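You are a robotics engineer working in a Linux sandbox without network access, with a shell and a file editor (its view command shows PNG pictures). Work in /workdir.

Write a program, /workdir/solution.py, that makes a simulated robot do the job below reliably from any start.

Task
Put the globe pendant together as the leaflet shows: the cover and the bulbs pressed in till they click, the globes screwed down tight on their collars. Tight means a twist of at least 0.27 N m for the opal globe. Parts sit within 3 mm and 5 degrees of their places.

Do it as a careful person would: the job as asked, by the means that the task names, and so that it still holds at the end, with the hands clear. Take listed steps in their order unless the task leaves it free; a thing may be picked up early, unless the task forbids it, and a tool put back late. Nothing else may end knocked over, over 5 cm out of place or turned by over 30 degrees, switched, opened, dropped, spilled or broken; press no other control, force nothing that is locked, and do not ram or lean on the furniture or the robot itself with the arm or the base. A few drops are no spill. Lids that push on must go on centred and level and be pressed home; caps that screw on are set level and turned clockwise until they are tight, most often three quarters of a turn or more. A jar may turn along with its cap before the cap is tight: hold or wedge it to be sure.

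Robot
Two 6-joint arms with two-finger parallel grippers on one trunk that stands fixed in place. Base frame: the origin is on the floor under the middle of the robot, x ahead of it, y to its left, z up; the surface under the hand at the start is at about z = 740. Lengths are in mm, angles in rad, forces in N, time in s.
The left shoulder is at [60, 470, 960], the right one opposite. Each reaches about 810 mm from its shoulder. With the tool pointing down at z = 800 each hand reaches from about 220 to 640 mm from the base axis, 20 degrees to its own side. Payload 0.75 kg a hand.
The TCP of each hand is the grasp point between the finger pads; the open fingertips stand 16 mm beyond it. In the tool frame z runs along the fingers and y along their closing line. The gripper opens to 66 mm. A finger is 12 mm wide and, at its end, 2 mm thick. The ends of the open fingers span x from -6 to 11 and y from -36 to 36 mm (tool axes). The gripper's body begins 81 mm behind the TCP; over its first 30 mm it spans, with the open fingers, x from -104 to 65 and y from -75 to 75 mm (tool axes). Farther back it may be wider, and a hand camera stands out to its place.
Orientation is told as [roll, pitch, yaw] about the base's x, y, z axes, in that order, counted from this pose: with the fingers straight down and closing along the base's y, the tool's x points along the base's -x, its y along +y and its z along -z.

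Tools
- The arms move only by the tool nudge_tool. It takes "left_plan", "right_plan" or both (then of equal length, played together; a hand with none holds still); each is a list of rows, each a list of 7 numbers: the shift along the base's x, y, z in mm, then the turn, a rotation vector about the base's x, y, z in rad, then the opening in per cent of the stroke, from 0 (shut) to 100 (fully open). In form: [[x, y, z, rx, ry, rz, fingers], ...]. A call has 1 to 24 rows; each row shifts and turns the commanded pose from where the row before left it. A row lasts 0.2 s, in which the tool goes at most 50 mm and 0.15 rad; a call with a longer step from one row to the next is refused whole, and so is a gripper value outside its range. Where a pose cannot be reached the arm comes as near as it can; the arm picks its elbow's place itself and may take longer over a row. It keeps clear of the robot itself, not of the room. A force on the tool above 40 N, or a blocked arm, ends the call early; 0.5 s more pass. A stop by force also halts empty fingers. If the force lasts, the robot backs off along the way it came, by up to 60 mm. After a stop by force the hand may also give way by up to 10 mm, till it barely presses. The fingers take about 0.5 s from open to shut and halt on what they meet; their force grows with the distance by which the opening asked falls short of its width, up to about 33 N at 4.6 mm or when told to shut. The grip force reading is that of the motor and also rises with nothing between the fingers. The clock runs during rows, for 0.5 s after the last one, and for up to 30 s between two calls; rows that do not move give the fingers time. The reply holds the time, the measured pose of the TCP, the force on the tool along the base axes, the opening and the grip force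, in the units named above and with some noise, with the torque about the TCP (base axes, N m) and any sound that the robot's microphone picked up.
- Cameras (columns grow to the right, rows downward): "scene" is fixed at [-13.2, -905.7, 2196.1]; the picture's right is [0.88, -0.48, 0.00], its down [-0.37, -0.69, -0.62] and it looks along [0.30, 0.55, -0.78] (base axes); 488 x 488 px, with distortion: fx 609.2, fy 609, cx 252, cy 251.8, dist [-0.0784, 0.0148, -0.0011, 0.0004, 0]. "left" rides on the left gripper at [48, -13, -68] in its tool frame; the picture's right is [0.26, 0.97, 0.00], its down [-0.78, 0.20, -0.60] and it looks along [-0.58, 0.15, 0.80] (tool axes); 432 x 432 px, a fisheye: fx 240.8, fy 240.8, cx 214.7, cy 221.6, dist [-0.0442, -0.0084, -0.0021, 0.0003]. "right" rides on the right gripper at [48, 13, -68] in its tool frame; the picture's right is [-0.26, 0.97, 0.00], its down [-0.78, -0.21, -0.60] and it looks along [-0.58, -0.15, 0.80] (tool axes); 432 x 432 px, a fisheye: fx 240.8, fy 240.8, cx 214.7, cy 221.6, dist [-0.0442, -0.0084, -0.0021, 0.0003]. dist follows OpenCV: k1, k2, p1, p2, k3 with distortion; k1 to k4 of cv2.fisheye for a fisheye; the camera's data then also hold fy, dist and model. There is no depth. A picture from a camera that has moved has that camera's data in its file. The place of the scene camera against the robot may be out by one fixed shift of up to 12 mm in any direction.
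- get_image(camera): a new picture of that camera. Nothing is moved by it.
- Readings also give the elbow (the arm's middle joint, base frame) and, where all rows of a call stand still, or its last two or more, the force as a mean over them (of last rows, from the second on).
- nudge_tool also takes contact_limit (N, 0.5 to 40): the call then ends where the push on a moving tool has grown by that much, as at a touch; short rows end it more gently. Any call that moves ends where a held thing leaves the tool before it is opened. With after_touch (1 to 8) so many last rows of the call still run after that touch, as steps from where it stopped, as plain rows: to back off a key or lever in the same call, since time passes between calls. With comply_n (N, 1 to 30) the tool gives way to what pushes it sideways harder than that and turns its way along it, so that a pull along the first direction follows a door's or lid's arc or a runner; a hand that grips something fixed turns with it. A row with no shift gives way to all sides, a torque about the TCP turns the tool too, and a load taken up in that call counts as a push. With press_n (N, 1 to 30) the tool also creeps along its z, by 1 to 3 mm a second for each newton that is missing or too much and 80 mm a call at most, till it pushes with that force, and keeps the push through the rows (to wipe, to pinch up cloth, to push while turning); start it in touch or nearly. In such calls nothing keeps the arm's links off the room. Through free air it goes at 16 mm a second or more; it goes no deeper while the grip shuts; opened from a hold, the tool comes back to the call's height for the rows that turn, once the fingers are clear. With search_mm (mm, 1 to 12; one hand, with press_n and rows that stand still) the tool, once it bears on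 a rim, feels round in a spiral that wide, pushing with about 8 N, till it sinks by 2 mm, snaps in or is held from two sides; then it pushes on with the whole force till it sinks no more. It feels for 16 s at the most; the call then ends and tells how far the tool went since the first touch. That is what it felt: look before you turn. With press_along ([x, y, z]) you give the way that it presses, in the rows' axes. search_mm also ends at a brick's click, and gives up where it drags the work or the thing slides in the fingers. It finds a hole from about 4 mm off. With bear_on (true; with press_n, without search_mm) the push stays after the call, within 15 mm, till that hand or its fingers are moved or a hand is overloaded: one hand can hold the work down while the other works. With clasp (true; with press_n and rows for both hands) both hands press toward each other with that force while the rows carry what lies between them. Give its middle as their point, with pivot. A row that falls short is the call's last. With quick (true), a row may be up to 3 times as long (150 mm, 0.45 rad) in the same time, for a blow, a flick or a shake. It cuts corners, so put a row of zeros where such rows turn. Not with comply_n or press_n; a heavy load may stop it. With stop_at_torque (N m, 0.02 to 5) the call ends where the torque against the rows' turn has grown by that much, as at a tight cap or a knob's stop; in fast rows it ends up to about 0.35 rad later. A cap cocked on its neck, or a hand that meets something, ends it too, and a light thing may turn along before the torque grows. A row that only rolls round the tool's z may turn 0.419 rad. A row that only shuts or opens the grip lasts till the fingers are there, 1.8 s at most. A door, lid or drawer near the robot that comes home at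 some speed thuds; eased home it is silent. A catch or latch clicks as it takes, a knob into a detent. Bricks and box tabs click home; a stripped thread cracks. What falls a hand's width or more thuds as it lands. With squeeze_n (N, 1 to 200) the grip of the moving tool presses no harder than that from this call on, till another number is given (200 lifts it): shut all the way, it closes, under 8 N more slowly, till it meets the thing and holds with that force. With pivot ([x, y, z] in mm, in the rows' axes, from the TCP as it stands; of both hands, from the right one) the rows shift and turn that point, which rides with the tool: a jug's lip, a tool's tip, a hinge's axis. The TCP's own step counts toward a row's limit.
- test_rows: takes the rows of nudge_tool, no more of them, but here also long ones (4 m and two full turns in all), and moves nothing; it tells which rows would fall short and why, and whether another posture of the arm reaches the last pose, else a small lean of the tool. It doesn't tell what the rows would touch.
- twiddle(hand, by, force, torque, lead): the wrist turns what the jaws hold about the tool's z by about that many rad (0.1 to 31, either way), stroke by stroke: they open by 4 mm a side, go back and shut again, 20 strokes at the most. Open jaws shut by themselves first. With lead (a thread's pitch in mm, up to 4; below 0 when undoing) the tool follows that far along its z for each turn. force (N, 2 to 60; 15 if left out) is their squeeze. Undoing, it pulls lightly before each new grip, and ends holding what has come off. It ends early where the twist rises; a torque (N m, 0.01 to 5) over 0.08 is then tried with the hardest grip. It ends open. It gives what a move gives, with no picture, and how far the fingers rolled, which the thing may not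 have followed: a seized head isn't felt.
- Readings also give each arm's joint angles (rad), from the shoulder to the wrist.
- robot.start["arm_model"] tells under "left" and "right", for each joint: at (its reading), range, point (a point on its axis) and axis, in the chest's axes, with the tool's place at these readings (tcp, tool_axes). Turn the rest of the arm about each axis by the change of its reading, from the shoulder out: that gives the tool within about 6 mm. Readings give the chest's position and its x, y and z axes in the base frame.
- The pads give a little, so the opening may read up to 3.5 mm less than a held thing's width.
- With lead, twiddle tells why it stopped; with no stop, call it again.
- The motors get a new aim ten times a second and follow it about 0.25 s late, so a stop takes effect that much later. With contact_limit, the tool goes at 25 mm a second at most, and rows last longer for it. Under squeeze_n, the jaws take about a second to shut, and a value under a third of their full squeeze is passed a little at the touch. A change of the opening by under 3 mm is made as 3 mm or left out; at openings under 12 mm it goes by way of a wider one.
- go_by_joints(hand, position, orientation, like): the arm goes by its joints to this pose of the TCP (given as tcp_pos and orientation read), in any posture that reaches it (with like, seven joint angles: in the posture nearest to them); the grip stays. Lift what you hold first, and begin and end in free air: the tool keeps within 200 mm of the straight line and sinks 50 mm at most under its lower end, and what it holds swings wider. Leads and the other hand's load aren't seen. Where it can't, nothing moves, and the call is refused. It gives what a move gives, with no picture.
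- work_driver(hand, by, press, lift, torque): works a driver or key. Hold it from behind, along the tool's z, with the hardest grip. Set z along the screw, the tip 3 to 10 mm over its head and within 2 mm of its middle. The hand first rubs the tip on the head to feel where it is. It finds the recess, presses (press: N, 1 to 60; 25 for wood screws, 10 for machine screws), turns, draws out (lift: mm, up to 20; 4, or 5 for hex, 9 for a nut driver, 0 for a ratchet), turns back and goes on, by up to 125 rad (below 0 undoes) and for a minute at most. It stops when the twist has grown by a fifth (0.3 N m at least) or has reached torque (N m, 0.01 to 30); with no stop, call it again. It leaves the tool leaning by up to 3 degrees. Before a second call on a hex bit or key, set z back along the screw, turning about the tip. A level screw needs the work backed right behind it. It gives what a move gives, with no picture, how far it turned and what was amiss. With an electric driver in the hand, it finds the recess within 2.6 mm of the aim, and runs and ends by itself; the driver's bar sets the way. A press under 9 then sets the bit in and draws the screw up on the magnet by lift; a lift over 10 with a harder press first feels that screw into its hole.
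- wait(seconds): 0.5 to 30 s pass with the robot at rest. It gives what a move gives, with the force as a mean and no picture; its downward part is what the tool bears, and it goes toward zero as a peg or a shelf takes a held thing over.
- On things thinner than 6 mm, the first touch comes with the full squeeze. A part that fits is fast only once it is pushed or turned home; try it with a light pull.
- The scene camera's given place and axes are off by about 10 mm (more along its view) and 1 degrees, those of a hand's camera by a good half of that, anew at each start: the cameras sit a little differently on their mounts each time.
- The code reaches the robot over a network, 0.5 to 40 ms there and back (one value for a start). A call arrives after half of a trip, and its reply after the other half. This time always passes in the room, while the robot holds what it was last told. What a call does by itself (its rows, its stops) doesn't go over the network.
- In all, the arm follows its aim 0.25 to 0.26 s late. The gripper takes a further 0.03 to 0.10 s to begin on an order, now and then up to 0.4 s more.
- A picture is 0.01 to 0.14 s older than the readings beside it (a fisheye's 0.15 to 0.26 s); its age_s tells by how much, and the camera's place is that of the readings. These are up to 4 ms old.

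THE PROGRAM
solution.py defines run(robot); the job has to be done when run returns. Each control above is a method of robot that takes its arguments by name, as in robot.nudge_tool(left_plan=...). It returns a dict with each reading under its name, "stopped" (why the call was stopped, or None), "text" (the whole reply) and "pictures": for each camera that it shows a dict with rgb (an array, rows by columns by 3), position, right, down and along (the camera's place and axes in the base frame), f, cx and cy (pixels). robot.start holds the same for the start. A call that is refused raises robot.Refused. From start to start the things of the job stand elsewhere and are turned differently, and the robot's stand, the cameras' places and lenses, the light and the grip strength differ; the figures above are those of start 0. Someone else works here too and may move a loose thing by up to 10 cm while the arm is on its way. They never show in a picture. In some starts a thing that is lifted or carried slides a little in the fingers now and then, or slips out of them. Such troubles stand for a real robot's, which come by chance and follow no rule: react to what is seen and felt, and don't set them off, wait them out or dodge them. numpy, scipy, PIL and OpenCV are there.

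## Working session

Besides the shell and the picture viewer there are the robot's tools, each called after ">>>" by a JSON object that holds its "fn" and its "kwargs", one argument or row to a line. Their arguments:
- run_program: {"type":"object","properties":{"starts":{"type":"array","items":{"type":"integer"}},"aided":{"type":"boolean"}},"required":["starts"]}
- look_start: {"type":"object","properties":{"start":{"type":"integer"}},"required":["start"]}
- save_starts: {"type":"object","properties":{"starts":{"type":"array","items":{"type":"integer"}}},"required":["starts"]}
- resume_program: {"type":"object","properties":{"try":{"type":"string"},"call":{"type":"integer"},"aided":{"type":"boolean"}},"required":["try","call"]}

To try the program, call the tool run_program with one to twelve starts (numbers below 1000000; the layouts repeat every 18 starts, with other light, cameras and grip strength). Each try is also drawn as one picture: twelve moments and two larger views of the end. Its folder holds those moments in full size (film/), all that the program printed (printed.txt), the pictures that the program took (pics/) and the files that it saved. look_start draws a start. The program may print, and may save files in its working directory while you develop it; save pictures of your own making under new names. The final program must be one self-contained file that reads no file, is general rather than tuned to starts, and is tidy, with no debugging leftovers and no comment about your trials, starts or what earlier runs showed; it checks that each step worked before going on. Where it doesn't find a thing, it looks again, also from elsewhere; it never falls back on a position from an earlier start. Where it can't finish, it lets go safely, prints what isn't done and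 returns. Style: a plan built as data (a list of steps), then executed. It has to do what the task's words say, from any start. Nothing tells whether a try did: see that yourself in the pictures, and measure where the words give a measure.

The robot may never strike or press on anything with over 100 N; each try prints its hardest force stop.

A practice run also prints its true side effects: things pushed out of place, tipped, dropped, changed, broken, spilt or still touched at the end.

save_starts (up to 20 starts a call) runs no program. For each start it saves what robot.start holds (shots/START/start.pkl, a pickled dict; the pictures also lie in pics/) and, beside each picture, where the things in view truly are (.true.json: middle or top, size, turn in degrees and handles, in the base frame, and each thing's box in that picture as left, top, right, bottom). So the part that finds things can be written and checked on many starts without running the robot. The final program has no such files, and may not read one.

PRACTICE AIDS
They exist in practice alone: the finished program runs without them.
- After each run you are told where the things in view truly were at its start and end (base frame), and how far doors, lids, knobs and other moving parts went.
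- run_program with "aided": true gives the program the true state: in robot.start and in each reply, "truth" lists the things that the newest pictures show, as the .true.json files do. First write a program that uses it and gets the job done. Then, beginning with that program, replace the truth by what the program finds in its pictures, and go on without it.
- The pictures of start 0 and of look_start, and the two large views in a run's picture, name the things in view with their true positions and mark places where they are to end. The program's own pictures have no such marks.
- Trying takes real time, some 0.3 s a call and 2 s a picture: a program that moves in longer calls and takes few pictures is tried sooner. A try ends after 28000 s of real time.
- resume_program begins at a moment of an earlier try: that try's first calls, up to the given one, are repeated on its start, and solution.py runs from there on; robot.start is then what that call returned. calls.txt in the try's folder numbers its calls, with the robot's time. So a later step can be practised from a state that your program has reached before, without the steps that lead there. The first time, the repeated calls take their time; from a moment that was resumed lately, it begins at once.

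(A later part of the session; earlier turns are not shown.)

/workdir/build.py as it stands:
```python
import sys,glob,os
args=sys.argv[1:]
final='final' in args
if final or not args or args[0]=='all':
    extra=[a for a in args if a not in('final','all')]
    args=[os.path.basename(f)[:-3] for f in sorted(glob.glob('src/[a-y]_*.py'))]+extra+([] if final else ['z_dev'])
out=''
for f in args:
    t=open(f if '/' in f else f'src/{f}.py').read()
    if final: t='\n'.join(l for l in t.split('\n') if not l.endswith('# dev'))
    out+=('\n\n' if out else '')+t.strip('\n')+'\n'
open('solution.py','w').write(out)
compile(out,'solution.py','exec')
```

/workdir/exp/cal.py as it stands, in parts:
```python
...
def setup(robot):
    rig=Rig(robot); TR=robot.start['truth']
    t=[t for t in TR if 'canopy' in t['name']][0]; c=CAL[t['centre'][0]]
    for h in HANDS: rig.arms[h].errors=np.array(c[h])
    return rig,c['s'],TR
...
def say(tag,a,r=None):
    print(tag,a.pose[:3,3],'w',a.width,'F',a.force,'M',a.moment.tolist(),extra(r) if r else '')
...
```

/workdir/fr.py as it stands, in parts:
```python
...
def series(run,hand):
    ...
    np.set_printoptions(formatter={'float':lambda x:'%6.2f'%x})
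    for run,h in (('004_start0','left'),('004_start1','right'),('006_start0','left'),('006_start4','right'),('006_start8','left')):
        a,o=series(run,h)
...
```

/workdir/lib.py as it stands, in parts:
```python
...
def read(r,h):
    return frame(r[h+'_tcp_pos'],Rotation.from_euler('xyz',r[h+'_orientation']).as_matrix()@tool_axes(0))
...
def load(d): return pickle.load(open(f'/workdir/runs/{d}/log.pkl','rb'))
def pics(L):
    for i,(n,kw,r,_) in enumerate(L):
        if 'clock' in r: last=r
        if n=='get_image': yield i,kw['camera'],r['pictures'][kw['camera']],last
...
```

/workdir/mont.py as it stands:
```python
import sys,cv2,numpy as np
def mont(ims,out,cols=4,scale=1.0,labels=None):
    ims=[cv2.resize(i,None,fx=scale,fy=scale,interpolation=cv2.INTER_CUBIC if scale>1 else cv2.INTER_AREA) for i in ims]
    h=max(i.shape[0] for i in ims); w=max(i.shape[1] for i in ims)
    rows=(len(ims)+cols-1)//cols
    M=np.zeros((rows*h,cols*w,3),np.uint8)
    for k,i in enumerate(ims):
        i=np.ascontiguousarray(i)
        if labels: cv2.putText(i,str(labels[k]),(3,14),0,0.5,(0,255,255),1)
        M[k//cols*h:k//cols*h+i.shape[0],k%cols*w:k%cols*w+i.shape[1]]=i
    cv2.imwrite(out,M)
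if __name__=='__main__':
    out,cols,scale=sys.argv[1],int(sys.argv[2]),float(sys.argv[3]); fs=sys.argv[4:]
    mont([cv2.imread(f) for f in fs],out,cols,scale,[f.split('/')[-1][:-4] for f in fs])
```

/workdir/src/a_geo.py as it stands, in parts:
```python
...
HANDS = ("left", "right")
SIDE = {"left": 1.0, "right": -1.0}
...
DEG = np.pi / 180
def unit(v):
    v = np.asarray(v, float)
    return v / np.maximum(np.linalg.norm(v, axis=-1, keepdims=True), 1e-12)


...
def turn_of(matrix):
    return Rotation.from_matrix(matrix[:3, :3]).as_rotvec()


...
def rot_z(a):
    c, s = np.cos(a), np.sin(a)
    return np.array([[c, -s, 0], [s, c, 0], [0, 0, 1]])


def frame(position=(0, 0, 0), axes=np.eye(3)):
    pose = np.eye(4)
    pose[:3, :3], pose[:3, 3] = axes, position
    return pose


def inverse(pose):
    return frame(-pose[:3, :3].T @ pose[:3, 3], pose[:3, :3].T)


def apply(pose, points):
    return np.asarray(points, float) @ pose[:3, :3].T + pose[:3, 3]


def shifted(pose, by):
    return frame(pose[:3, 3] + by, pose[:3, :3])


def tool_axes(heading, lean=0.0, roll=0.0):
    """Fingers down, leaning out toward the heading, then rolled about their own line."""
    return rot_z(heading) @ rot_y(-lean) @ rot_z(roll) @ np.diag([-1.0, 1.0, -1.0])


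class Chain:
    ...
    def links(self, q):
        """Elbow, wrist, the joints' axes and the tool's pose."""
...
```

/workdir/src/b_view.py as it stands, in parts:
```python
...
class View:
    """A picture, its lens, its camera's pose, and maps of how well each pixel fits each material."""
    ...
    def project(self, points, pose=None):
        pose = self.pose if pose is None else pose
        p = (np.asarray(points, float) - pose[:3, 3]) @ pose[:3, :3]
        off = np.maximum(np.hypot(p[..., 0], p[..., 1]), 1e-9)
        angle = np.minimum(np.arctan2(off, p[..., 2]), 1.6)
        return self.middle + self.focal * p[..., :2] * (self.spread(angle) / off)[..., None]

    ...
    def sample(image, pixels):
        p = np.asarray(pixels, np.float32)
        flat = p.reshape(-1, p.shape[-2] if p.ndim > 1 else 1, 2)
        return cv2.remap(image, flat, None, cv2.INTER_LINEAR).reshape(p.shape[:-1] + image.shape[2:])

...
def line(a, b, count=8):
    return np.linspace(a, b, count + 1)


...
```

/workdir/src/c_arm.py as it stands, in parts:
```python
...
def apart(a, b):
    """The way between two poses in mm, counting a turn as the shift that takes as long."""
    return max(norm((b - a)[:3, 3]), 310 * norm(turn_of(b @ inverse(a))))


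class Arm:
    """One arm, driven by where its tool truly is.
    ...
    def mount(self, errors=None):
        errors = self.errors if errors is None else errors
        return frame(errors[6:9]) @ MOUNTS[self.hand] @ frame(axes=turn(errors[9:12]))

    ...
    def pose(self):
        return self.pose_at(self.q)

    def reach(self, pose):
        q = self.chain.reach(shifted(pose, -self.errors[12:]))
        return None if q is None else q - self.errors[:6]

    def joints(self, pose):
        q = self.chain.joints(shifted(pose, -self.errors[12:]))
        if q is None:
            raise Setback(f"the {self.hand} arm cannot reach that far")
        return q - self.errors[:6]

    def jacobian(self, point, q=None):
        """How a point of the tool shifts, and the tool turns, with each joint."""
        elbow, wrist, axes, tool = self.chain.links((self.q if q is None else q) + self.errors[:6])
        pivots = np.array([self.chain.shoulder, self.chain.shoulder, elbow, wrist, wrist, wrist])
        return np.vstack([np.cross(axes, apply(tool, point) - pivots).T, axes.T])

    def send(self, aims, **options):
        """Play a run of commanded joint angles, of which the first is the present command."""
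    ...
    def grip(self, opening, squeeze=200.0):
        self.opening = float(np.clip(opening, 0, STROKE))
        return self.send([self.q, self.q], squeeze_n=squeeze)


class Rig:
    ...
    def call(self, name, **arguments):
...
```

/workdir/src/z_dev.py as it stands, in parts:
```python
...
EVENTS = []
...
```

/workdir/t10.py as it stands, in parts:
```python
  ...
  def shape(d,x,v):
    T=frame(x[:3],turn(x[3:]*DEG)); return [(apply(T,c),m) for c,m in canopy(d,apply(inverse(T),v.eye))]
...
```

```bash
cd /workdir; cat > exp/e4.py <<'E'
def run(robot):
    rig,s,TR=setup(robot); rng=np.random.default_rng(s)
    a=rig.arms[HANDS[s%2]]; a.errors[:]=0
    P=np.array([3.5,12,7,4,4,4])/1000
    aim=a.chain.joints(frame(a.pose[:3,3]+[0,0,8],tool_axes(0)))
    def go(q,amp,n,ph,tag):
        nonlocal aim
        m=int(apart(a.chain.pose(aim),a.chain.pose(q))/18+np.abs(q-aim).max()/0.25)+1
        u=(1-np.cos(np.linspace(0,np.pi,m+1)))/2
        aims=list(aim+u[:,None]*(q-aim))
        sg=np.array([1,1,ph,1,-ph,1])
        aims+=[q+(-1)**k*f*P*sg for k,f in enumerate(np.linspace(amp,0.6,n))]+[q]
        q0=a.q; r=a.send(np.array(aims))
        EVENTS.append((tag,amp,n,ph,aim,q,q0,a.q,a.force,a.moment,r['stopped']))
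        aim=q
        if r['stopped']: print(tag,amp,n,ph,r['stopped']); aim=a.q
    for k in range(18):
        while True:
            az_=-SIDE[a.hand]*rng.uniform(0,0.6); r=rng.uniform(350,660); lean=rng.uniform(0,55)*DEG
            T=frame([60+r*np.cos(az_),470*SIDE[a.hand]+r*np.sin(az_),rng.uniform(900,940)],tool_axes(az_+rng.uniform(-.8,.8),lean))
            q=a.reach(T)
            if q is not None and q[4]>0.4 and q[2]>0.6 and T[0,3]<640: break
        amp,n,ph=[(1.4,6),(1.8,6),(1.8,10),(2.4,10),(1.4,10),(2.4,6)][k%6]+((1,-1,1)[k//6],)
        go(q,amp,n,ph,'big')
        for d in (5,1.5,0.6,0.6):
            go(a.chain.joints(shifted(a.chain.pose(aim),d*unit(rng.normal(size=3)))),amp,n,ph,d)
    say('before',a)
    r=rig.call('nudge_tool',**{a.hand+'_plan':[[-10,0,0,0,0,0,100]]*3},contact_limit=0.5); say('stop',a,r)
    r=a.grip(66); say('zero',a,r); aim=a.q; go(aim,1.8,10,1,'after'); say('dithered',a)
E
python3 build.py a_geo b_view c_arm exp/cal.py exp/e4.py z_dev
```

```text
(no output)
```

>>> {"fn": "run_program", "kwargs": {
  "starts": [0,1,4,13],
  "aided": true
}}

```text
start 0: the program ran to its end; ended at 314 s after 107 calls; force stops 0; side effects: none; picture: runs/007_start0/film.png
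truly, at the start (base frame, mm): pendant canopy middle [545.0, 8.0, 803.0], turned -93.0 degrees; brass collar middle [305.0, 156.0, 744.0], turned 113.0 degrees; brass collar middle [373.0, 60.0, 744.0], turned -79.0 degrees; brass collar middle [397.0, -59.0, 744.0], turned 50.0 degrees; brass collar middle [642.0, 98.0, 744.0], turned 86.0 degrees; terminal cover middle [707.0, -176.0, 750.0], turned 0.0 degrees; capsule bulb middle [336.0, 36.0, 747.0], turned -40.0 degrees; opal globe middle [568.0, 627.0, 765.0], turned -7.0 degrees; capsule bulb middle [682.0, -120.0, 761.0], turned 102.0 degrees; opal globe middle [383.0, 133.0, 772.0], turned -173.0 degrees; capsule bulb middle [445.0, -321.0, 761.0], turned 23.0 degrees; opal globe middle [687.0, 412.0, 772.0], turned -137.0 degrees; capsule bulb middle [487.0, -282.0, 761.0], turned 174.0 degrees; opal globe middle [272.0, 396.0, 768.0], turned 23.0 degrees; bulb holder middle [540.0, -320.0, 750.0], turned -90.0 degrees; globe holder middle [537.0, 347.0, 752.0], turned -112.0 degrees
truly, at the end (base frame, mm): pendant canopy middle [545.0, 8.0, 803.0], turned -93.0 degrees; brass collar middle [305.0, 156.0, 744.0], turned 113.0 degrees; brass collar middle [373.0, 60.0, 744.0], turned -79.0 degrees; brass collar middle [397.0, -59.0, 744.0], turned 50.0 degrees; brass collar middle [642.0, 98.0, 744.0], turned 86.0 degrees; terminal cover middle [707.0, -176.0, 750.0], turned 0.0 degrees; capsule bulb middle [336.0, 36.0, 747.0], turned -40.0 degrees; opal globe middle [568.0, 627.0, 765.0], turned -7.0 degrees; capsule bulb middle [682.0, -120.0, 761.0], turned 102.0 degrees; opal globe middle [383.0, 133.0, 772.0], turned -173.0 degrees; capsule bulb middle [445.0, -321.0, 761.0], turned 23.0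 degrees; opal globe middle [687.0, 412.0, 772.0], turned -137.0 degrees; capsule bulb middle [487.0, -282.0, 761.0], turned 174.0 degrees; opal globe middle [272.0, 396.0, 768.0], turned 23.0 degrees; globe holder middle [537.0, 347.0, 752.0], turned -112.0 degrees; bulb holder middle [540.0, -320.0, 750.0], turned -90.0 degrees
before [403.7 249.1 897.1] w 66.0 F [-1.4  0.3 -1.3] M [0.02, -0.05, 0.05] 
stop [402.5 249.4 896.3] w 66.0 F [ 1.7 -0.2 -1.5] M [0.08, 0.15, -0.04] stopped in row 1 (left hand): the force on the tool changed by as much as was asked; the commanded pose now lies on the row's line, as far along as the tool got
zero [402.7 249.3 896.5] w 66.0 F [-0.1  0.  -1.8] M [-0.01, 0.01, 0.0] 
dithered [403.  248.4 897.4] w 66.0 F [ 4.4 -1.3  0.1] M [0.07, 0.15, -0.1] 
real 304 s, cpu 0 s, 107 calls, 0 pics (0 s)

start 1: the program ran to its end; ended at 307 s after 106 calls; force stops 0; side effects: none; picture: runs/007_start1/film.png
truly, at the start (base frame, mm): pendant canopy middle [570.0, 0.0, 803.0], turned -90.0 degrees; brass collar middle [689.0, 128.0, 744.0], turned -162.0 degrees; brass collar middle [433.0, -174.0, 744.0], turned 29.0 degrees; brass collar middle [367.0, 269.0, 744.0], turned 164.0 degrees; brass collar middle [319.0, -210.0, 744.0], turned -85.0 degrees; terminal cover middle [448.0, 23.0, 750.0], turned -156.0 degrees; capsule bulb middle [625.0, -412.0, 761.0], turned -51.0 degrees; opal globe middle [687.0, 351.0, 772.0], turned -133.0 degrees; capsule bulb middle [356.0, -225.0, 761.0], turned -138.0 degrees; opal globe middle [555.0, 452.0, 772.0], turned 45.0 degrees; capsule bulb middle [675.0, -132.0, 761.0], turned 104.0 degrees; opal globe middle [344.0, 86.0, 768.0], turned 30.0 degrees; capsule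 bulb middle [387.0, -85.0, 761.0], turned 127.0 degrees; opal globe middle [671.0, 35.0, 772.0], turned 110.0 degrees; globe holder middle [558.0, 294.0, 752.0], turned -89.0 degrees; bulb holder middle [540.0, -320.0, 750.0], turned -90.0 degrees
truly, at the end (base frame, mm): pendant canopy middle [570.0, 0.0, 803.0], turned -90.0 degrees; brass collar middle [689.0, 128.0, 744.0], turned -162.0 degrees; brass collar middle [433.0, -174.0, 744.0], turned 29.0 degrees; brass collar middle [367.0, 269.0, 744.0], turned 164.0 degrees; brass collar middle [319.0, -210.0, 744.0], turned -85.0 degrees; terminal cover middle [448.0, 23.0, 750.0], turned -156.0 degrees; capsule bulb middle [625.0, -412.0, 761.0], turned -51.0 degrees; opal globe middle [687.0, 351.0, 772.0], turned -133.0 degrees; capsule bulb middle [356.0, -225.0, 761.0], turned -138.0 degrees; opal globe middle [555.0, 452.0, 772.0], turned 45.0 degrees; capsule bulb middle [675.0, -132.0, 761.0], turned 104.0 degrees; opal globe middle [344.0, 86.0, 768.0], turned 30.0 degrees; capsule bulb middle [387.0, -85.0, 761.0], turned 127.0 degrees; opal globe middle [671.0, 35.0, 772.0], turned 110.0 degrees; bulb holder middle [540.0, -320.0, 750.0], turned -90.0 degrees; globe holder middle [558.0, 294.0, 752.0], turned -89.0 degrees
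before [ 390.6 -337.3  895.6] w 66.0 F [-2.3 -0.8 -1.7] M [0.08, -0.11, -0.02] 
stop [ 388.8 -336.5  894.7] w 66.0 F [ 1.5  0.3 -0.1] M [-0.07, 0.19, -0.02] stopped in row 1 (right hand): the force on the tool changed by as much as was asked; the commanded pose now lies on the row's line, as far along as the tool got
zero [ 388.9 -336.5  894.8] w 66.0 F [-1.2 -0.9 -3.2] M [0.14, -0.12, -0.04] 
dithered [ 388.6 -336.6  895.6] w 66.0 F [ 0.7  1.1 -1.5] M [-0.13, 0.09, 0.04] 
real 293 s, cpu 0 s, 106 calls, 0 pics (0 s)

start 4: the program ran to its end; ended at 290 s after 101 calls; force stops 0; side effects: none; picture: runs/007_start4/film.png
truly, at the start (base frame, mm): pendant canopy middle [577.0, -59.0, 803.0], turned -80.0 degrees; brass collar middle [276.0, 64.0, 744.0], turned 144.0 degrees; brass collar middle [304.0, -156.0, 744.0], turned 99.0 degrees; brass collar middle [447.0, -11.0, 744.0], turned 157.0 degrees; brass collar middle [284.0, -303.0, 744.0], turned -86.0 degrees; terminal cover middle [575.0, -316.0, 750.0], turned 150.0 degrees; capsule bulb middle [541.0, -410.0, 761.0], turned -158.0 degrees; opal globe middle [401.0, -20.0, 772.0], turned -119.0 degrees; capsule bulb middle [389.0, -408.0, 761.0], turned 89.0 degrees; opal globe middle [545.0, 376.0, 772.0], turned -96.0 degrees; capsule bulb middle [467.0, -182.0, 761.0], turned -28.0 degrees; opal globe middle [628.0, 243.0, 772.0], turned 150.0 degrees; capsule bulb middle [433.0, -464.0, 761.0], turned -114.0 degrees; opal globe middle [363.0, 250.0, 772.0], turned 87.0 degrees; bulb holder middle [460.0, -368.0, 750.0], turned -99.0 degrees; globe holder middle [495.0, 260.0, 752.0], turned -90.0 degrees
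truly, at the end (base frame, mm): pendant canopy middle [577.0, -59.0, 803.0], turned -80.0 degrees; brass collar middle [276.0, 64.0, 744.0], turned 144.0 degrees; brass collar middle [304.0, -156.0, 744.0], turned 99.0 degrees; brass collar middle [447.0, -11.0, 744.0], turned 157.0 degrees; brass collar middle [284.0, -303.0, 744.0], turned -86.0 degrees; terminal cover middle [575.0, -316.0, 750.0], turned 150.0 degrees; capsule bulb middle [541.0, -410.0, 761.0], turned -158.0 degrees; opal globe middle [401.0, -20.0, 772.0], turned -119.0 degrees; capsule bulb middle [389.0, -408.0, 761.0], turned 89.0 degrees; opal globe middle [545.0, 376.0, 772.0], turned -96.0 degrees; capsule bulb middle [467.0, -182.0, 761.0], turned -28.0 degrees; opal globe middle [628.0, 243.0, 772.0], turned 150.0 degrees; capsule bulb middle [433.0, -464.0, 761.0], turned -114.0 degrees; opal globe middle [363.0, 250.0, 772.0], turned 87.0 degrees; globe holder middle [495.0, 260.0, 752.0], turned -90.0 degrees; bulb holder middle [460.0, -368.0, 750.0], turned -99.0 degrees
before [635.5 213.4 897.4] w 66.0 F [-2.5  1.7 -2.4] M [-0.16, -0.05, -0.02] 
stop [634.5 213.7 896. ] w 66.0 F [-0.4  0.5 -0.6] M [0.07, -0.01, 0.0] stopped in row 1 (left hand): the force on the tool changed by as much as was asked; the commanded pose now lies on the row's line, as far along as the tool got
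zero [634.5 213.7 896.1] w 66.0 F [0.3 0.1 0.2] M [0.04, -0.03, 0.02] 
dithered [635.5 213.3 898.5] w 66.0 F [ 4.4 -2.7  0.4] M [0.1, 0.12, 0.09] 
real 279 s, cpu 0 s, 101 calls, 0 pics (0 s)

start 13: the program ran to its end; ended at 306 s after 103 calls; force stops 0; side effects: none; picture: runs/007_start13/film.png
truly, at the start (base frame, mm): pendant canopy middle [528.0, 39.0, 803.0], turned -90.0 degrees; brass collar middle [400.0, -66.0, 744.0], turned -157.0 degrees; brass collar middle [628.0, 57.0, 744.0], turned 13.0 degrees; brass collar middle [343.0, 280.0, 744.0], turned 170.0 degrees; brass collar middle [299.0, -179.0, 744.0], turned -54.0 degrees; terminal cover middle [254.0, -85.0, 750.0], turned -134.0 degrees; capsule bulb middle [620.0, -131.0, 761.0], turned -117.0 degrees; opal globe middle [620.0, 452.0, 772.0], turned -43.0 degrees; capsule bulb middle [544.0, -276.0, 761.0], turned 15.0 degrees; opal globe middle [365.0, 430.0, 772.0], turned 156.0 degrees; capsule bulb middle [380.0, -332.0, 761.0], turned -27.0 degrees; opal globe middle [354.0, 282.0, 781.0], turned -166.0 degrees; opal globe middle [618.0, 326.0, 772.0], turned -175.0 degrees; globe holder middle [495.0, 360.0, 752.0], turned -90.0 degrees; bulb holder middle [490.0, -270.0, 750.0], turned -90.0 degrees
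truly, at the end (base frame, mm): pendant canopy middle [528.0, 39.0, 803.0], turned -90.0 degrees; brass collar middle [400.0, -66.0, 744.0], turned -157.0 degrees; brass collar middle [628.0, 57.0, 744.0], turned 13.0 degrees; brass collar middle [343.0, 280.0, 744.0], turned 170.0 degrees; brass collar middle [299.0, -179.0, 744.0], turned -54.0 degrees; terminal cover middle [254.0, -85.0, 750.0], turned -134.0 degrees; capsule bulb middle [620.0, -131.0, 761.0], turned -117.0 degrees; opal globe middle [620.0, 452.0, 772.0], turned -43.0 degrees; capsule bulb middle [544.0, -276.0, 761.0], turned 15.0 degrees; opal globe middle [365.0, 430.0, 772.0], turned 156.0 degrees; capsule bulb middle [380.0, -332.0, 761.0], turned -27.0 degrees; opal globe middle [354.0, 282.0, 781.0], turned -166.0 degrees; capsule bulb middle [480.0, -398.0, 761.0], turned 113.0 degrees; opal globe middle [618.0, 326.0, 772.0], turned -175.0 degrees; bulb holder middle [490.0, -270.0, 750.0], turned -90.0 degrees; globe holder middle [495.0, 360.0, 752.0], turned -90.0 degrees
before [ 592.9 -373.9  919.7] w 65.9 F [4.8 1.1 0. ] M [0.04, 0.07, 0.02] 
stop [ 591.6 -373.8  917.5] w 65.9 F [-2.8 -0.6 -1. ] M [-0.07, 0.06, -0.03] stopped in row 1 (right hand): the force on the tool changed by as much as was asked; the commanded pose now lies on the row's line, as far along as the tool got
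zero [ 591.6 -373.8  917.6] w 65.9 F [-0.8 -1.   0. ] M [-0.05, 0.07, 0.01] 
dithered [ 591.8 -373.6  917.9] w 65.9 F [-2.9 -1.  -0.6] M [0.08, -0.14, 0.0] 
real 291 s, cpu 0 s, 103 calls, 0 pics (0 s)
```

```bash
cd /workdir; cat > t.py <<'E'
from fr import *
import collections
K=Arm.STIFFNESS
np.set_printoptions(formatter={'float':lambda x:'%5.2f'%x})
def grav(a,q,p):
    el,wr,ax,T=a.chain.links(q); sh=a.chain.shoulder
    piv=np.array([sh,sh,el,wr,wr,wr]); g=np.array([0,0,-1.])
    def tq(P,n): return np.array([np.cross(P-piv[j],g)@ax[j]/1000 if j<n else 0 for j in range(6)])
    return p[0]*tq(el,2)+p[1]*tq(wr,3)+p[2]*(tq(wr+100*T[:3,2],6)-tq(wr,6))+p[3]*(tq(wr+100*T[:3,0],6)-tq(wr,6))
G=collections.defaultdict(list)
for s in (0,1,4,13):
    h=HANDS[s%2]; a,o=series(f'007_start{s}',h); E=pickle.load(open(f'runs/007_start{s}/events.pkl','rb'))[:-1]
    for tag,amp,n,ph,a0,a1,q0,q1,F,M,st in E:
        if tag=='big': continue
        J=a.jacobian([0,0,12],q1); e=(q1-q0)-(a1-a0); d=J[:3]@e; d=rot_z(-q1[0])@d
        G[(amp,n)].append((*d,*e*1e3,*F)); G[('ph',ph)].append((*d,*e*1e3,*F)); G[('s',s)].append((*d,*e*1e3,*F)); G[('tag',tag)].append((*d,*e*1e3,*F))
    res=lambda x:np.array([(a.chain.joints(shifted(a.chain.pose(e[5]),x[:3]))-e[7]+grav(a,e[7],x[3:])/K)*1e3 for e in E if e[1]>1.5])
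    f=least_squares(lambda x:res(x).ravel(),np.zeros(7)); print(s,f.x,res(f.x).mean(0),res(f.x).std(0))
for k,v in G.items(): v=np.array(v); print(k,len(v),np.sqrt((v**2).mean(0)))
E
python3 t.py
```

```text
0 [ 1.38  1.37  0.48  3.31  9.31  1.35  0.92] [ 3.12 -0.50  0.39  0.72 -0.15 -0.96] [ 4.09  3.79  5.85  5.18  5.13  7.71]
1 [ 1.54 -3.58 -2.35  5.79  7.19 -0.42 -0.40] [-6.20 -0.13  0.05 -3.47 -1.81  4.20] [ 3.14  3.28  4.58  5.54  4.12  6.59]
4 [ 0.97  2.19 -0.92  4.84  8.27  2.59  1.05] [ 3.36 -0.31  0.25  3.21  0.29 -1.55] [ 1.49  3.67  4.96  3.76  4.80  4.45]
13 [ 0.13 -0.03 -1.23  7.28  8.59  1.60 -0.06] [-1.19 -0.04  0.09 -0.93  0.89  0.08] [ 1.72  2.67  3.97  4.50  3.37  5.56]
(1.4, 6) 48 [ 1.19  0.85  1.71  1.68  3.55  4.93  5.20  4.85  6.94  3.40  1.80  1.41]
('ph', 1) 192 [ 1.11  1.12  2.33  2.50  3.74  5.12  5.56  4.52  7.48  3.68  1.75  1.29]
('s', 0) 72 [ 1.24  1.33  2.49  2.76  3.41  5.78  5.41  5.18  7.28  4.63  2.09  1.16]
('tag', 5) 72 [ 1.35  0.95  2.84  2.10  5.25  5.17  5.09  4.20  6.59  4.19  1.95  1.36]
('tag', 1.5) 72 [ 1.00  1.16  1.74  2.55  2.82  4.59  5.50  4.76  6.98  3.21  1.43  1.32]
('tag', 0.6) 144 [ 0.94  0.96  1.83  2.22  2.33  4.54  5.67  4.49  7.52  3.52  1.54  1.29]
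(1.8, 6) 48 [ 0.93  0.89  2.00  2.00  2.77  4.44  6.33  4.50  7.88  3.30  1.92  1.22]
(1.8, 10) 48 [ 1.14  1.19  2.89  2.34  3.50  5.63  3.96  3.49  5.02  3.29  1.69  1.08]
(2.4, 10) 48 [ 1.04  1.17  1.94  2.35  3.16  5.26  4.69  4.49  5.41  4.22  1.32  1.31]
(1.4, 10) 48 [ 0.91  0.79  2.13  1.72  3.86  3.01  4.40  3.29  5.60  3.23  1.53  1.45]
(2.4, 6) 48 [ 1.17  1.13  1.77  3.22  3.49  4.59  7.52  5.83 10.56  4.16  1.41  1.40]
('ph', -1) 96 [ 0.98  0.76  1.59  1.75  2.60  3.79  5.35  4.42  6.48  3.51  1.35  1.37]
('s', 1) 72 [ 1.15  0.92  1.96  2.41  3.56  3.86  6.26  4.10  8.21  3.33  1.26  1.46]
('s', 4) 72 [ 0.91  0.88  2.29  1.67  3.64  5.18  4.70  4.93  6.55  3.08  1.56  1.30]
('s', 13) 72 [ 0.96  0.86  1.59  2.13  2.97  3.73  5.48  3.55  6.47  3.25  1.46  1.34]
```

```bash
cd /workdir; cat > t.py <<'E'
from fr import *
np.set_printoptions(formatter={'float':lambda x:'%6.1f'%x})
s=0;h=HANDS[s%2]; a,o=series(f'007_start{s}',h); E=pickle.load(open(f'runs/007_start{s}/events.pkl','rb'))[:-1]
for tag,amp,n,ph,a0,a1,q0,q1,F,M,st in E[:30]:
    A,B=a.chain.pose(a1),a.chain.pose(q1)
    tau=-a.jacobian([0,0,0],q1)[3:].T@M
    print('%4s'%tag,amp,'%2d'%n,(a1-q1)*1e3,(A-B)[:3,3],turn_of(A@inverse(B))*1e3,F,M*100)
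E
python3 t.py
```

```text
 big 1.4  6 [   0.8  -14.1   -2.1    1.4    4.0   -6.6] [   0.9    0.3    6.7] [  -3.7  -11.8    6.9] [   1.6   -0.5    0.8] [   1.0   -6.0   -1.0]
   5 1.4  6 [  -1.5  -20.3   -6.8    4.0    5.9   -4.9] [   2.1   -0.8   10.6] [  -4.6  -21.0    1.9] [   1.9   -0.5   -0.5] [ -12.0   -8.0   -1.0]
 1.5 1.4  6 [  -1.7  -17.7   -9.0    3.9   -0.2   -7.2] [   3.8   -1.6   10.1] [  -7.0  -26.3    3.8] [   2.7   -1.5   -1.2] [   7.0    1.0   -2.0]
 0.6 1.4  6 [   1.8  -18.4   -7.7    2.2    4.0   -2.8] [   3.1    0.0   10.1] [  -6.6  -21.2    3.8] [   3.0   -1.4    0.4] [  12.0   17.0    1.0]
 0.6 1.4  6 [   0.5  -18.3   -2.7    4.0    4.4   -5.0] [   1.4    0.4    8.7] [  -3.1  -16.8    3.9] [   1.1   -1.7    0.8] [  12.0   13.0   -1.0]
 big 1.8  6 [  -0.4  -15.7   -2.9    2.6  -11.2   -7.9] [   4.0   -0.1    8.1] [  -3.4  -26.8    9.1] [  -0.8   -0.3   -0.7] [   6.0   15.0  -12.0]
   5 1.8  6 [   1.1  -23.2   -1.5    1.0   -1.6   -8.8] [   2.3    0.2   10.6] [  -6.1  -23.1    9.2] [   5.7   -2.1    0.2] [   8.0   16.0   -7.0]
 1.5 1.8  6 [   2.5  -19.4   -7.0    1.3    4.2   -5.4] [   3.0    0.4   10.4] [  -5.6  -20.4    5.4] [   2.8   -0.3   -0.8] [   0.0    6.0   -3.0]
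 0.6 1.8  6 [   1.4  -20.5   -7.2    9.8    4.4  -16.7] [   3.0    1.0   10.6] [  -1.4  -19.4   10.2] [  -2.0    0.3   -0.8] [   1.0  -23.0    4.0]
 0.6 1.8  6 [   3.2  -21.6   -2.6    8.4    1.3  -12.1] [   2.4    1.9    9.8] [  -0.8  -20.2    9.6] [   3.9   -0.2    0.0] [   9.0   10.0   -9.0]
 big 1.8 10 [   1.3  -20.8   -6.4    2.5    3.2    0.2] [   2.3    0.1   11.3] [  -8.3  -23.0    1.3] [   3.9   -0.9   -1.2] [  -7.0    0.0   -2.0]
   5 1.8 10 [   3.4  -18.0   -6.1    4.0    3.1   -2.5] [   2.5    1.2   10.1] [  -7.0  -21.4    5.2] [  -0.1   -0.2   -1.3] [  11.0    4.0   -3.0]
 1.5 1.8 10 [   3.4  -18.1   -7.4    3.2   -0.5    1.0] [   3.3    0.5   10.7] [  -8.8  -24.3    0.9] [   0.4    0.2   -0.8] [   4.0   11.0    5.0]
 0.6 1.8 10 [   3.0  -18.0   -8.0    1.8   -1.6   -4.6] [   3.4   -0.1   10.8] [ -13.1  -25.9    5.7] [  -1.2    0.9   -1.4] [   7.0    0.0    0.0]
 0.6 1.8 10 [   1.0  -17.9   -7.7   -3.8    2.4    5.4] [   2.0   -0.9   10.2] [ -10.9  -18.7   -1.2] [   0.3    0.7   -0.7] [  -4.0    6.0    4.0]
 big 2.4 10 [   1.1  -33.3   16.2    0.3  -14.8   -3.5] [   1.5    0.4   15.0] [  -8.5  -30.6    5.1] [  -0.6    0.0   -1.9] [ -12.0  -14.0   -1.0]
   5 2.4 10 [   5.5  -34.1   13.4   -2.0  -10.9    2.4] [   2.0    2.5   16.1] [  -9.4  -30.2    3.9] [  10.7   -2.5    0.0] [   6.0   16.0    2.0]
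 1.5 2.4 10 [   1.6  -33.9    5.1   -0.8   -4.9   -0.2] [   2.2    0.3   18.6] [  -9.3  -32.5    2.1] [   2.5   -1.0   -1.6] [  -7.0  -13.0    1.0]
 0.6 2.4 10 [   6.7  -30.9    6.9   -1.9   -9.6    5.3] [   3.2    2.9   16.4] [  -9.3  -32.5    2.1] [  -2.7    1.1    0.5] [   5.0    6.0    1.0]
 0.6 2.4 10 [   3.0  -32.3   -4.0   -1.7    2.7   -0.8] [   2.9    0.8   20.4] [ -10.2  -32.0    3.9] [  11.1   -2.3   -0.1] [  -2.0    0.0    3.0]
 big 1.4 10 [   2.5  -29.3   -0.7    4.3   -5.5   -5.2] [   3.0   -0.3   15.3] [ -22.0  -29.5    3.8] [  -0.6    0.8   -2.8] [  -4.0  -14.0   -5.0]
   5 1.4 10 [   3.6  -28.1    0.8    1.3    1.1    1.3] [   1.7    1.2   13.7] [ -15.2  -20.9    2.2] [   2.9   -2.9   -0.4] [   3.0    1.0    4.0]
 1.5 1.4 10 [   3.1  -24.5   -3.3    1.2    1.8    1.2] [   2.3    0.4   13.3] [ -15.2  -20.9    2.2] [   3.5   -3.0   -0.1] [   2.0    3.0    3.0]
 0.6 1.4 10 [   2.5  -23.8   -2.1    2.3   -3.3   -3.5] [   2.6   -0.2   12.7] [ -18.5  -23.6    3.7] [   1.5   -2.0   -1.6] [  -2.0    1.0   -2.0]
 0.6 1.4 10 [   3.3  -23.5   -7.1    2.0   -2.0    1.6] [   3.7   -0.7   14.1] [ -18.9  -25.8    0.3] [   1.2   -0.5   -2.2] [  16.0   10.0    6.0]
 big 2.4  6 [   3.7   -9.6   -5.3    4.4   -4.2    1.6] [   2.1   -1.3    5.4] [ -10.2  -10.0   -3.3] [   0.2    2.2   -0.7] [  -7.0    4.0  -17.0]
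   5 2.4  6 [  -1.8   -9.3   -7.8   -5.1   -0.6    2.1] [   1.0   -2.6    5.6] [ -14.3   -7.7    0.0] [  -1.3    1.6    0.8] [   0.0    3.0    5.0]
 1.5 2.4  6 [   2.8   -7.1  -11.8   -4.8    0.7    5.6] [   2.9   -1.9    6.2] [ -12.1   -9.9    3.3] [  -0.4   -1.7    0.3] [   4.0   -2.0   15.0]
 0.6 2.4  6 [  -1.7  -19.8   -1.9    5.7    1.7   -6.0] [   0.8   -1.5    8.7] [ -18.1  -17.4   -0.9] [   0.1    0.0   -0.9] [ -12.0   12.0   -6.0]
 0.6 2.4  6 [   0.5  -14.1   -4.7    4.6    1.1    0.1] [   1.7   -1.4    7.3] [ -11.8  -14.9   -1.9] [   0.7    0.3   -0.7] [  -7.0    8.0   -3.0]
```

```bash
cd /workdir
cat > t.py <<'E'
from lib import *
exec(open('exp/cal.py').read())
L=load('006_start4')
class Rb: start=L[0][2]
rig,s,TR=setup(Rb)
g=np.mgrid[-130:90:2,-90:91:2,-260:26:2].astype(float); P=np.moveaxis(g,0,-1); cnt=np.zeros(P.shape[:-1])
for i,h,p,last in list(pics(L))[-13:]:
    for a in rig.arms.values(): a.read(last)
    l,r=rig.arms['left'],rig.arms['right']; v=View(p,l.pose@l.mount())
    lum=np.asarray(p['rgb'],np.float32).mean(2)
    px=v.project(apply(r.pose,P)).reshape(-1,P.shape[2],2)
    cnt+=(v.sample(lum,px)>105).reshape(cnt.shape)
O=cnt<1
def show(M,xs,ys,name):
    im=cv2.resize((255-np.clip(M.T*12+(M.T>0)*80,0,220)).astype(np.uint8),None,fx=6,fy=6,interpolation=cv2.INTER_NEAREST); im=cv2.cvtColor(im,cv2.COLOR_GRAY2BGR)
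    for k,x in enumerate(xs):
        if x%20==0: cv2.line(im,(k*6+3,0),(k*6+3,2000),(0,0,255) if x==0 else (255,170,100),1); cv2.putText(im,'%d'%x,(k*6-8,12),0,.4,(0,0,0))
    for k,y in enumerate(ys):
        if y%20==0: cv2.line(im,(0,k*6+3),(2000,k*6+3),(0,0,255) if y==0 else (255,170,100),1); cv2.putText(im,'%d'%y,(0,k*6),0,.4,(0,0,0))
    return im
cv2.imwrite('v/a.png',np.hstack([show(O.sum(1),g[0,:,0,0],g[2,0,0],'xz'),show(O.sum(0),g[1,0,:,0],g[2,0,0],'yz')]))
E
python3 t.py
```

```text
(no output)
```

View /workdir/v/a.png

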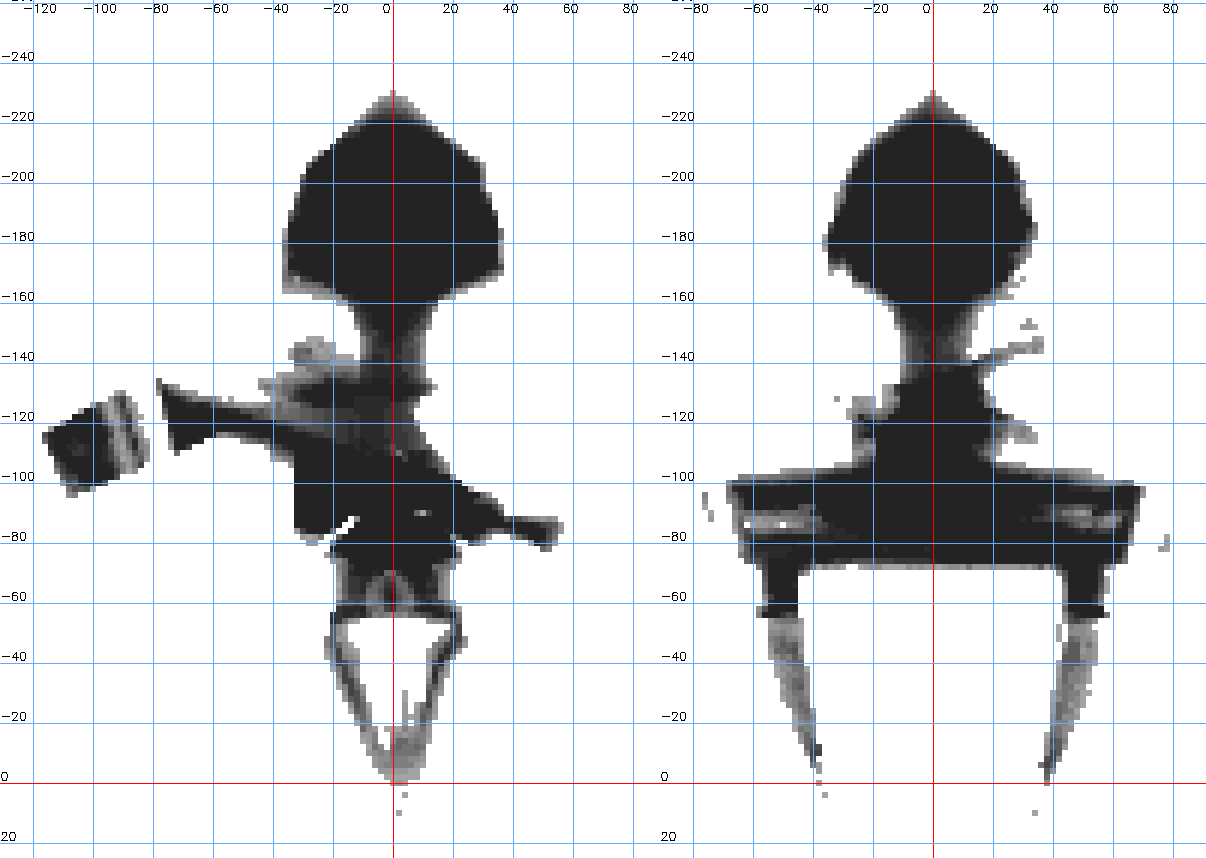

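```bash
cd /workdir; cat t9.py; echo ------; cat t10.py; python3 -c "
import pickle
s=pickle.load(open('shots/3/start.pkl','rb')); print([k for k in s]); print(s['text'][-300:])"
```

```text
from lib import *
from scipy.optimize import least_squares
np.set_printoptions(precision=2,suppress=True,linewidth=200)
M0,R=pickle.load(open('cal.pkl','rb'))
keys=list(R);VS=[]
for s in (0,1,4,6,8,13):
    L=load(f'004_start{s}')
    for i,h,p,last in pics(L):
        if i<50 or last[h+'_width']<5: continue
        x=R[s,h][0]; v=View(p,np.eye(4)); v.w=last[h+'_width']; v.k=keys.index((s,h)); v.h=h; v.rgb=p['rgb']; VS.append(v)
mount=lambda h,x: frame(x[:3])@M0[h]@frame(axes=turn(x[3:6]*DEG))
v=VS[0]; Mi=inverse(mount('left',R[0,'left'][0][6:12]))
G=[]
for a,b in (((302,184),(150,146)),((295,202),(150,168)),((317,372),(73,345))):
    z=least_squares(lambda P:np.r_[v.project(apply(Mi,P+[0,33,0]))-a,v.project(apply(Mi,(P+[0,33,0])*[1,-1,1]))-b],[0,0,0.]);print(z.x,z.fun);G.append(z.x)
def lineerr(P):
    u=v.project(apply(Mi,(P+[0,33,0])*[1,-1,1]))-(150,146); d=unit(np.array([20-150,174-146]))
    return np.r_[v.project(apply(Mi,P+[0,33,0]))-(385,243),u[0]*d[1]-u[1]*d[0]]
z=least_squares(lineerr,[15,15,-20.]);print(z.x);G.append(z.x)
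def fingers(g,Mi,w,ey):
    A,B,C,D,A2,E=g.reshape(-1,3);out=[]
    for sg in (1,-1):
        segs=[(A,D,16,.06)]
        if sg*ey<w/2-10: segs+=[(C,B,24,.04),(B,A2,5,.2)]
        elif sg*ey>w/2+12: segs+=[(E,A2,16,.1)]
        for a,b,n,m in segs:
            c=(line(a+(b-a)*m,b+(b-a)*(1/n-m),n)+[0,w/2,0])*[1,sg,1]
            c=(line(a+(b-a)*m,b-(b-a)*m,n)+[0,w/2,0])*[1,sg,1]
            out.append((apply(Mi,c[::-sg]),'dark'))
    return out
g=np.r_[G[0],G[1],G[1]+(G[2]-G[1])*.9,G[3],G[0]-[0,1,0],20,4,-30]
ms=[R[k][0][6:12].copy() for k in keys]
for k in range(len(keys)):
    f=Fit([v for v in VS if v.k==k and v.w>30],lambda x,v:fingers(g,inverse(mount(v.h,x)),v.w,M0[v.h][1,3]+ms[v.k][1]),ms[k],[3,3,3,.1,.1,.1],(12,8,4,3)); ms[k]=f.x
ey=[M0[k[1]][1,3]+m[1] for k,m in zip(keys,ms)]
shape=lambda x,v:fingers(x[:18],inverse(mount(v.h,x[18+6*v.k:24+6*v.k])),v.w,ey[v.k])
f=Fit(VS,shape,np.r_[g,np.ravel(ms)],np.r_[[2]*18,[1,1,1,.3,.3,.3]*12],(5,3,2,1.5))
print(f.support,f.miss[f.hits].std())
W=[np.linalg.cholesky(np.linalg.inv(R[k][1][6:12,6:12])).T for k in keys]
x0=f.x.copy()
def full(x):
    return np.r_[f.misses(x)[f.hits]/.6,(x[:18]-x0[:18])/3,(x[[2,5,14]]-15.7)/.3,np.ravel([W[k]@(x[18+6*k:24+6*k]-R[keys[k]][0][6:12]) for k in range(12)])]
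z=least_squares(full,f.x,max_nfev=6); f.x=z.x; print(z.x[:18].reshape(-1,3),f.misses(z.x)[f.hits].std())
for k in range(12): print(keys[k],z.x[18+6*k:24+6*k],z.x[18+6*k:24+6*k]-R[keys[k]][0][6:12])
pickle.dump({keys[k]:z.x[18+6*k:24+6*k] for k in range(12)},open('mounts.pkl','wb'))
mont([draw(VS[k].rgb,[f],VS[k],2,size=800) for k in (0,7)],'v/a.png',2)
------
from lib import *
np.set_printoptions(precision=2,suppress=True,linewidth=200)
M0,R=pickle.load(open('cal.pkl','rb'))
def true_cam(s,h,last):
    x=R[s,h][0];c=Chain([60,470*SIDE[h],960]);q=c.joints(read(last,h))
    return frame(x[12:15])@c.pose(q+x[:6]*DEG)@frame(x[6:9])@M0[h]@frame(axes=turn(x[9:12]*DEG))
def mk(s,h,p,last):
    v=View(p,true_cam(s,h,last)); v.clear*=cv2.dilate(cv2.morphologyEx((v.light<-0.8).astype(np.uint8),cv2.MORPH_OPEN,np.ones((13,13),np.uint8)),np.ones((9,9),np.uint8))==0
    v.rgb=p['rgb']; return v
def flanks(c,r,z0,z1,eye,m,n=6):
    u,v=facing(c,UP,eye); a=np.arccos(r/norm((eye-c)[:2]))
    R_,L_=c+r*(np.cos(a)*u+np.sin(a)*v),c+r*(np.cos(a)*u-np.sin(a)*v)
    return [(line(R_+z0*UP,R_+z1*UP,n),m),(line(L_+z1*UP,L_+z0*UP,n),m)]
def rect(c,a,b,m,n=(8,6),cut=.1):
    P=c+np.array([[a,-b,0],[a,b,0],[-a,b,0],[-a,-b,0],[a,-b,0]])
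    return [(line(p+(q-p)*cut,q,n[(k+1)%2]),m) for k,(p,q) in enumerate(zip(P,P[1:]))]
names='plate xi xo hi ho rs hs rc hc sl sw bl bw bh'.split()
def canopy(d,eye):
    plate,xi,xo,hi,ho,rs,hs,rc,hc,sl,sw,bl,bw,bh=d
    out=rect(UP*plate,190,50,'shine',(40,10),.03)+rect(UP*bh,bl,bw,'white')
    for x,h in((-xo,ho),(-xi,hi),(xi,hi),(xo,ho)):
        c=np.array([x,0,h]);u,v=facing(c,UP,eye)
        out+=flanks(c,rs,-hs+4,-2,eye,'white')+flanks(c,rc,-hs-hc+2,-hs,eye,'brass')+rect(c,sl,sw,'dark',(5,2),.2)
        out+=[(arc(c,u,v,rs-.7,2.2,4.2,8),'white'),(arc(c-UP*hs,u,v,rs,-1,1,8),'white'),(arc(c-UP*hs,u,v,rc,-1,1,8),'shine')]
    return out
if __name__=='__main__':
  VS=[]
  C=frame([577,-59,740],rot_z(-80*DEG))
  for i,h,p,last in pics(load('003_start4')):
    if i in (8,10,12,14,16,2): v=mk(4,h,p,last); v.pose=inverse(C)@v.pose; v.k=len(VS); VS.append(v)
  for i,h,p,last in pics(load('004_start4')):
    v=mk(4,h,p,last); v.pose=inverse(C)@v.pose
    if norm(v.eye)<380 and v.sees([[0,0,0],[150,0,90],[-150,0,90]]).sum()>1: v.k=len(VS); VS.append(v)
  d=np.array([12,52,148,127,97,10.2,18,14,22,7,3,17,12,26])
  def shape(d,x,v):
    T=frame(x[:3],turn(x[3:]*DEG)); return [(apply(T,c),m) for c,m in canopy(d,apply(inverse(T),v.eye))]
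  f=Fit(VS,lambda x,v:shape(x[:14],x[14+6*v.k:20+6*v.k],v),np.r_[d,np.zeros(6*len(VS))],np.r_[[5]*3,.1,[5]*10,[1,1,1,.2,.2,.2]*len(VS)],(10,8,6,4,3,2,2,1.5))
  print(len(VS),dict(zip(names,f.x[:14].round(2).tolist())),f.support,f.miss[f.hits].std());print(f.x[14:].reshape(-1,6))
  mont([draw(v.rgb,[f],v,4,crop=5,size=700) for v in VS[1:5]],'v/a.png',2)
['stopped', 'text', 'clock', 'left_tcp_pos', 'left_orientation', 'left_force', 'left_moment', 'left_width', 'left_finger_force', 'left_joint angles', 'left_elbow', 'right_tcp_pos', 'right_orientation', 'right_force', 'right_moment', 'right_width', 'right_finger_force', 'right_joint angles', 'right_elbow', 'chest position', 'chest axes', 'pictures', 'arm_model']
3, 0.4, -0.4]
right_moment: [0.0, -0.02, -0.03]
right_width: 65.9
right_finger_force: 0.1
right_joint angles: [0.962, 0.543, 0.0, 1.112, -0.002, 1.503, 0.958]
right_elbow: [177.9, -301.0, 1186.0]
chest position: [0.1, 0.0, 960.0]
chest axes: [[1.0, 0.0004, 0.0], [-0.0004, 1.0, 0.0], [0.0, 0.0, 1.0]]
```

```bash
cd /workdir; cat > t.py <<'E'
from lib import *
exec(open('exp/cal.py').read())
FINGER=np.array([[15.7,-2,10,0,2],[-23,-16,19,3.5,19],[-32,-19,21,5,36],[-53,-27,25,6,36],[-78,-24,24,-2,36]])
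def outlines(w):
    for sg in (1,-1):
        S=np.array([[[x,sg*(y+w/2),z] for x,y in((a,c),(b,c),(b,d),(a,d),(a,c))] for z,a,b,c,d in FINGER])
        for s in S: yield np.concatenate([line(p,q) for p,q in zip(s,s[1:])])
        for k in range(4): yield np.concatenate([line(p,q) for p,q in zip(S[:,k],S[1:,k])])
ims=[]
for s in (0,8):
    L=load(f'004_start{s}')
    class Rb: start=L[0][2]
    rig,_,TR=setup(Rb); k=0
    for i,h,p,last in pics(L):
        if i<50 or h!=HANDS[s>0]: continue
        k+=1
        if k not in(1,3,5): continue
        v=View(p,rig.arms[h].mount()); im=cv2.resize((255*(p['rgb'][...,::-1]/255.)**.45).astype(np.uint8),None,fx=1.3,fy=1.3)
        for c in outlines(last[h+'_width']): cv2.polylines(im,[(v.project(c)*1.3).astype(np.int32)],False,(0,0,255),1)
        ims.append(im); print(last[h+'_width'],rig.arms[h].errors[6:9])
mont(ims,'v/a.png',3)
E
python3 t.py
```

```text
66.0 [-3.3 -3.4 -7.6]
40.0 [-3.3 -3.4 -7.6]
13.0 [-3.3 -3.4 -7.6]
65.9 [ 2.3 -5.5  1. ]
40.1 [ 2.3 -5.5  1. ]
12.9 [ 2.3 -5.5  1. ]
```

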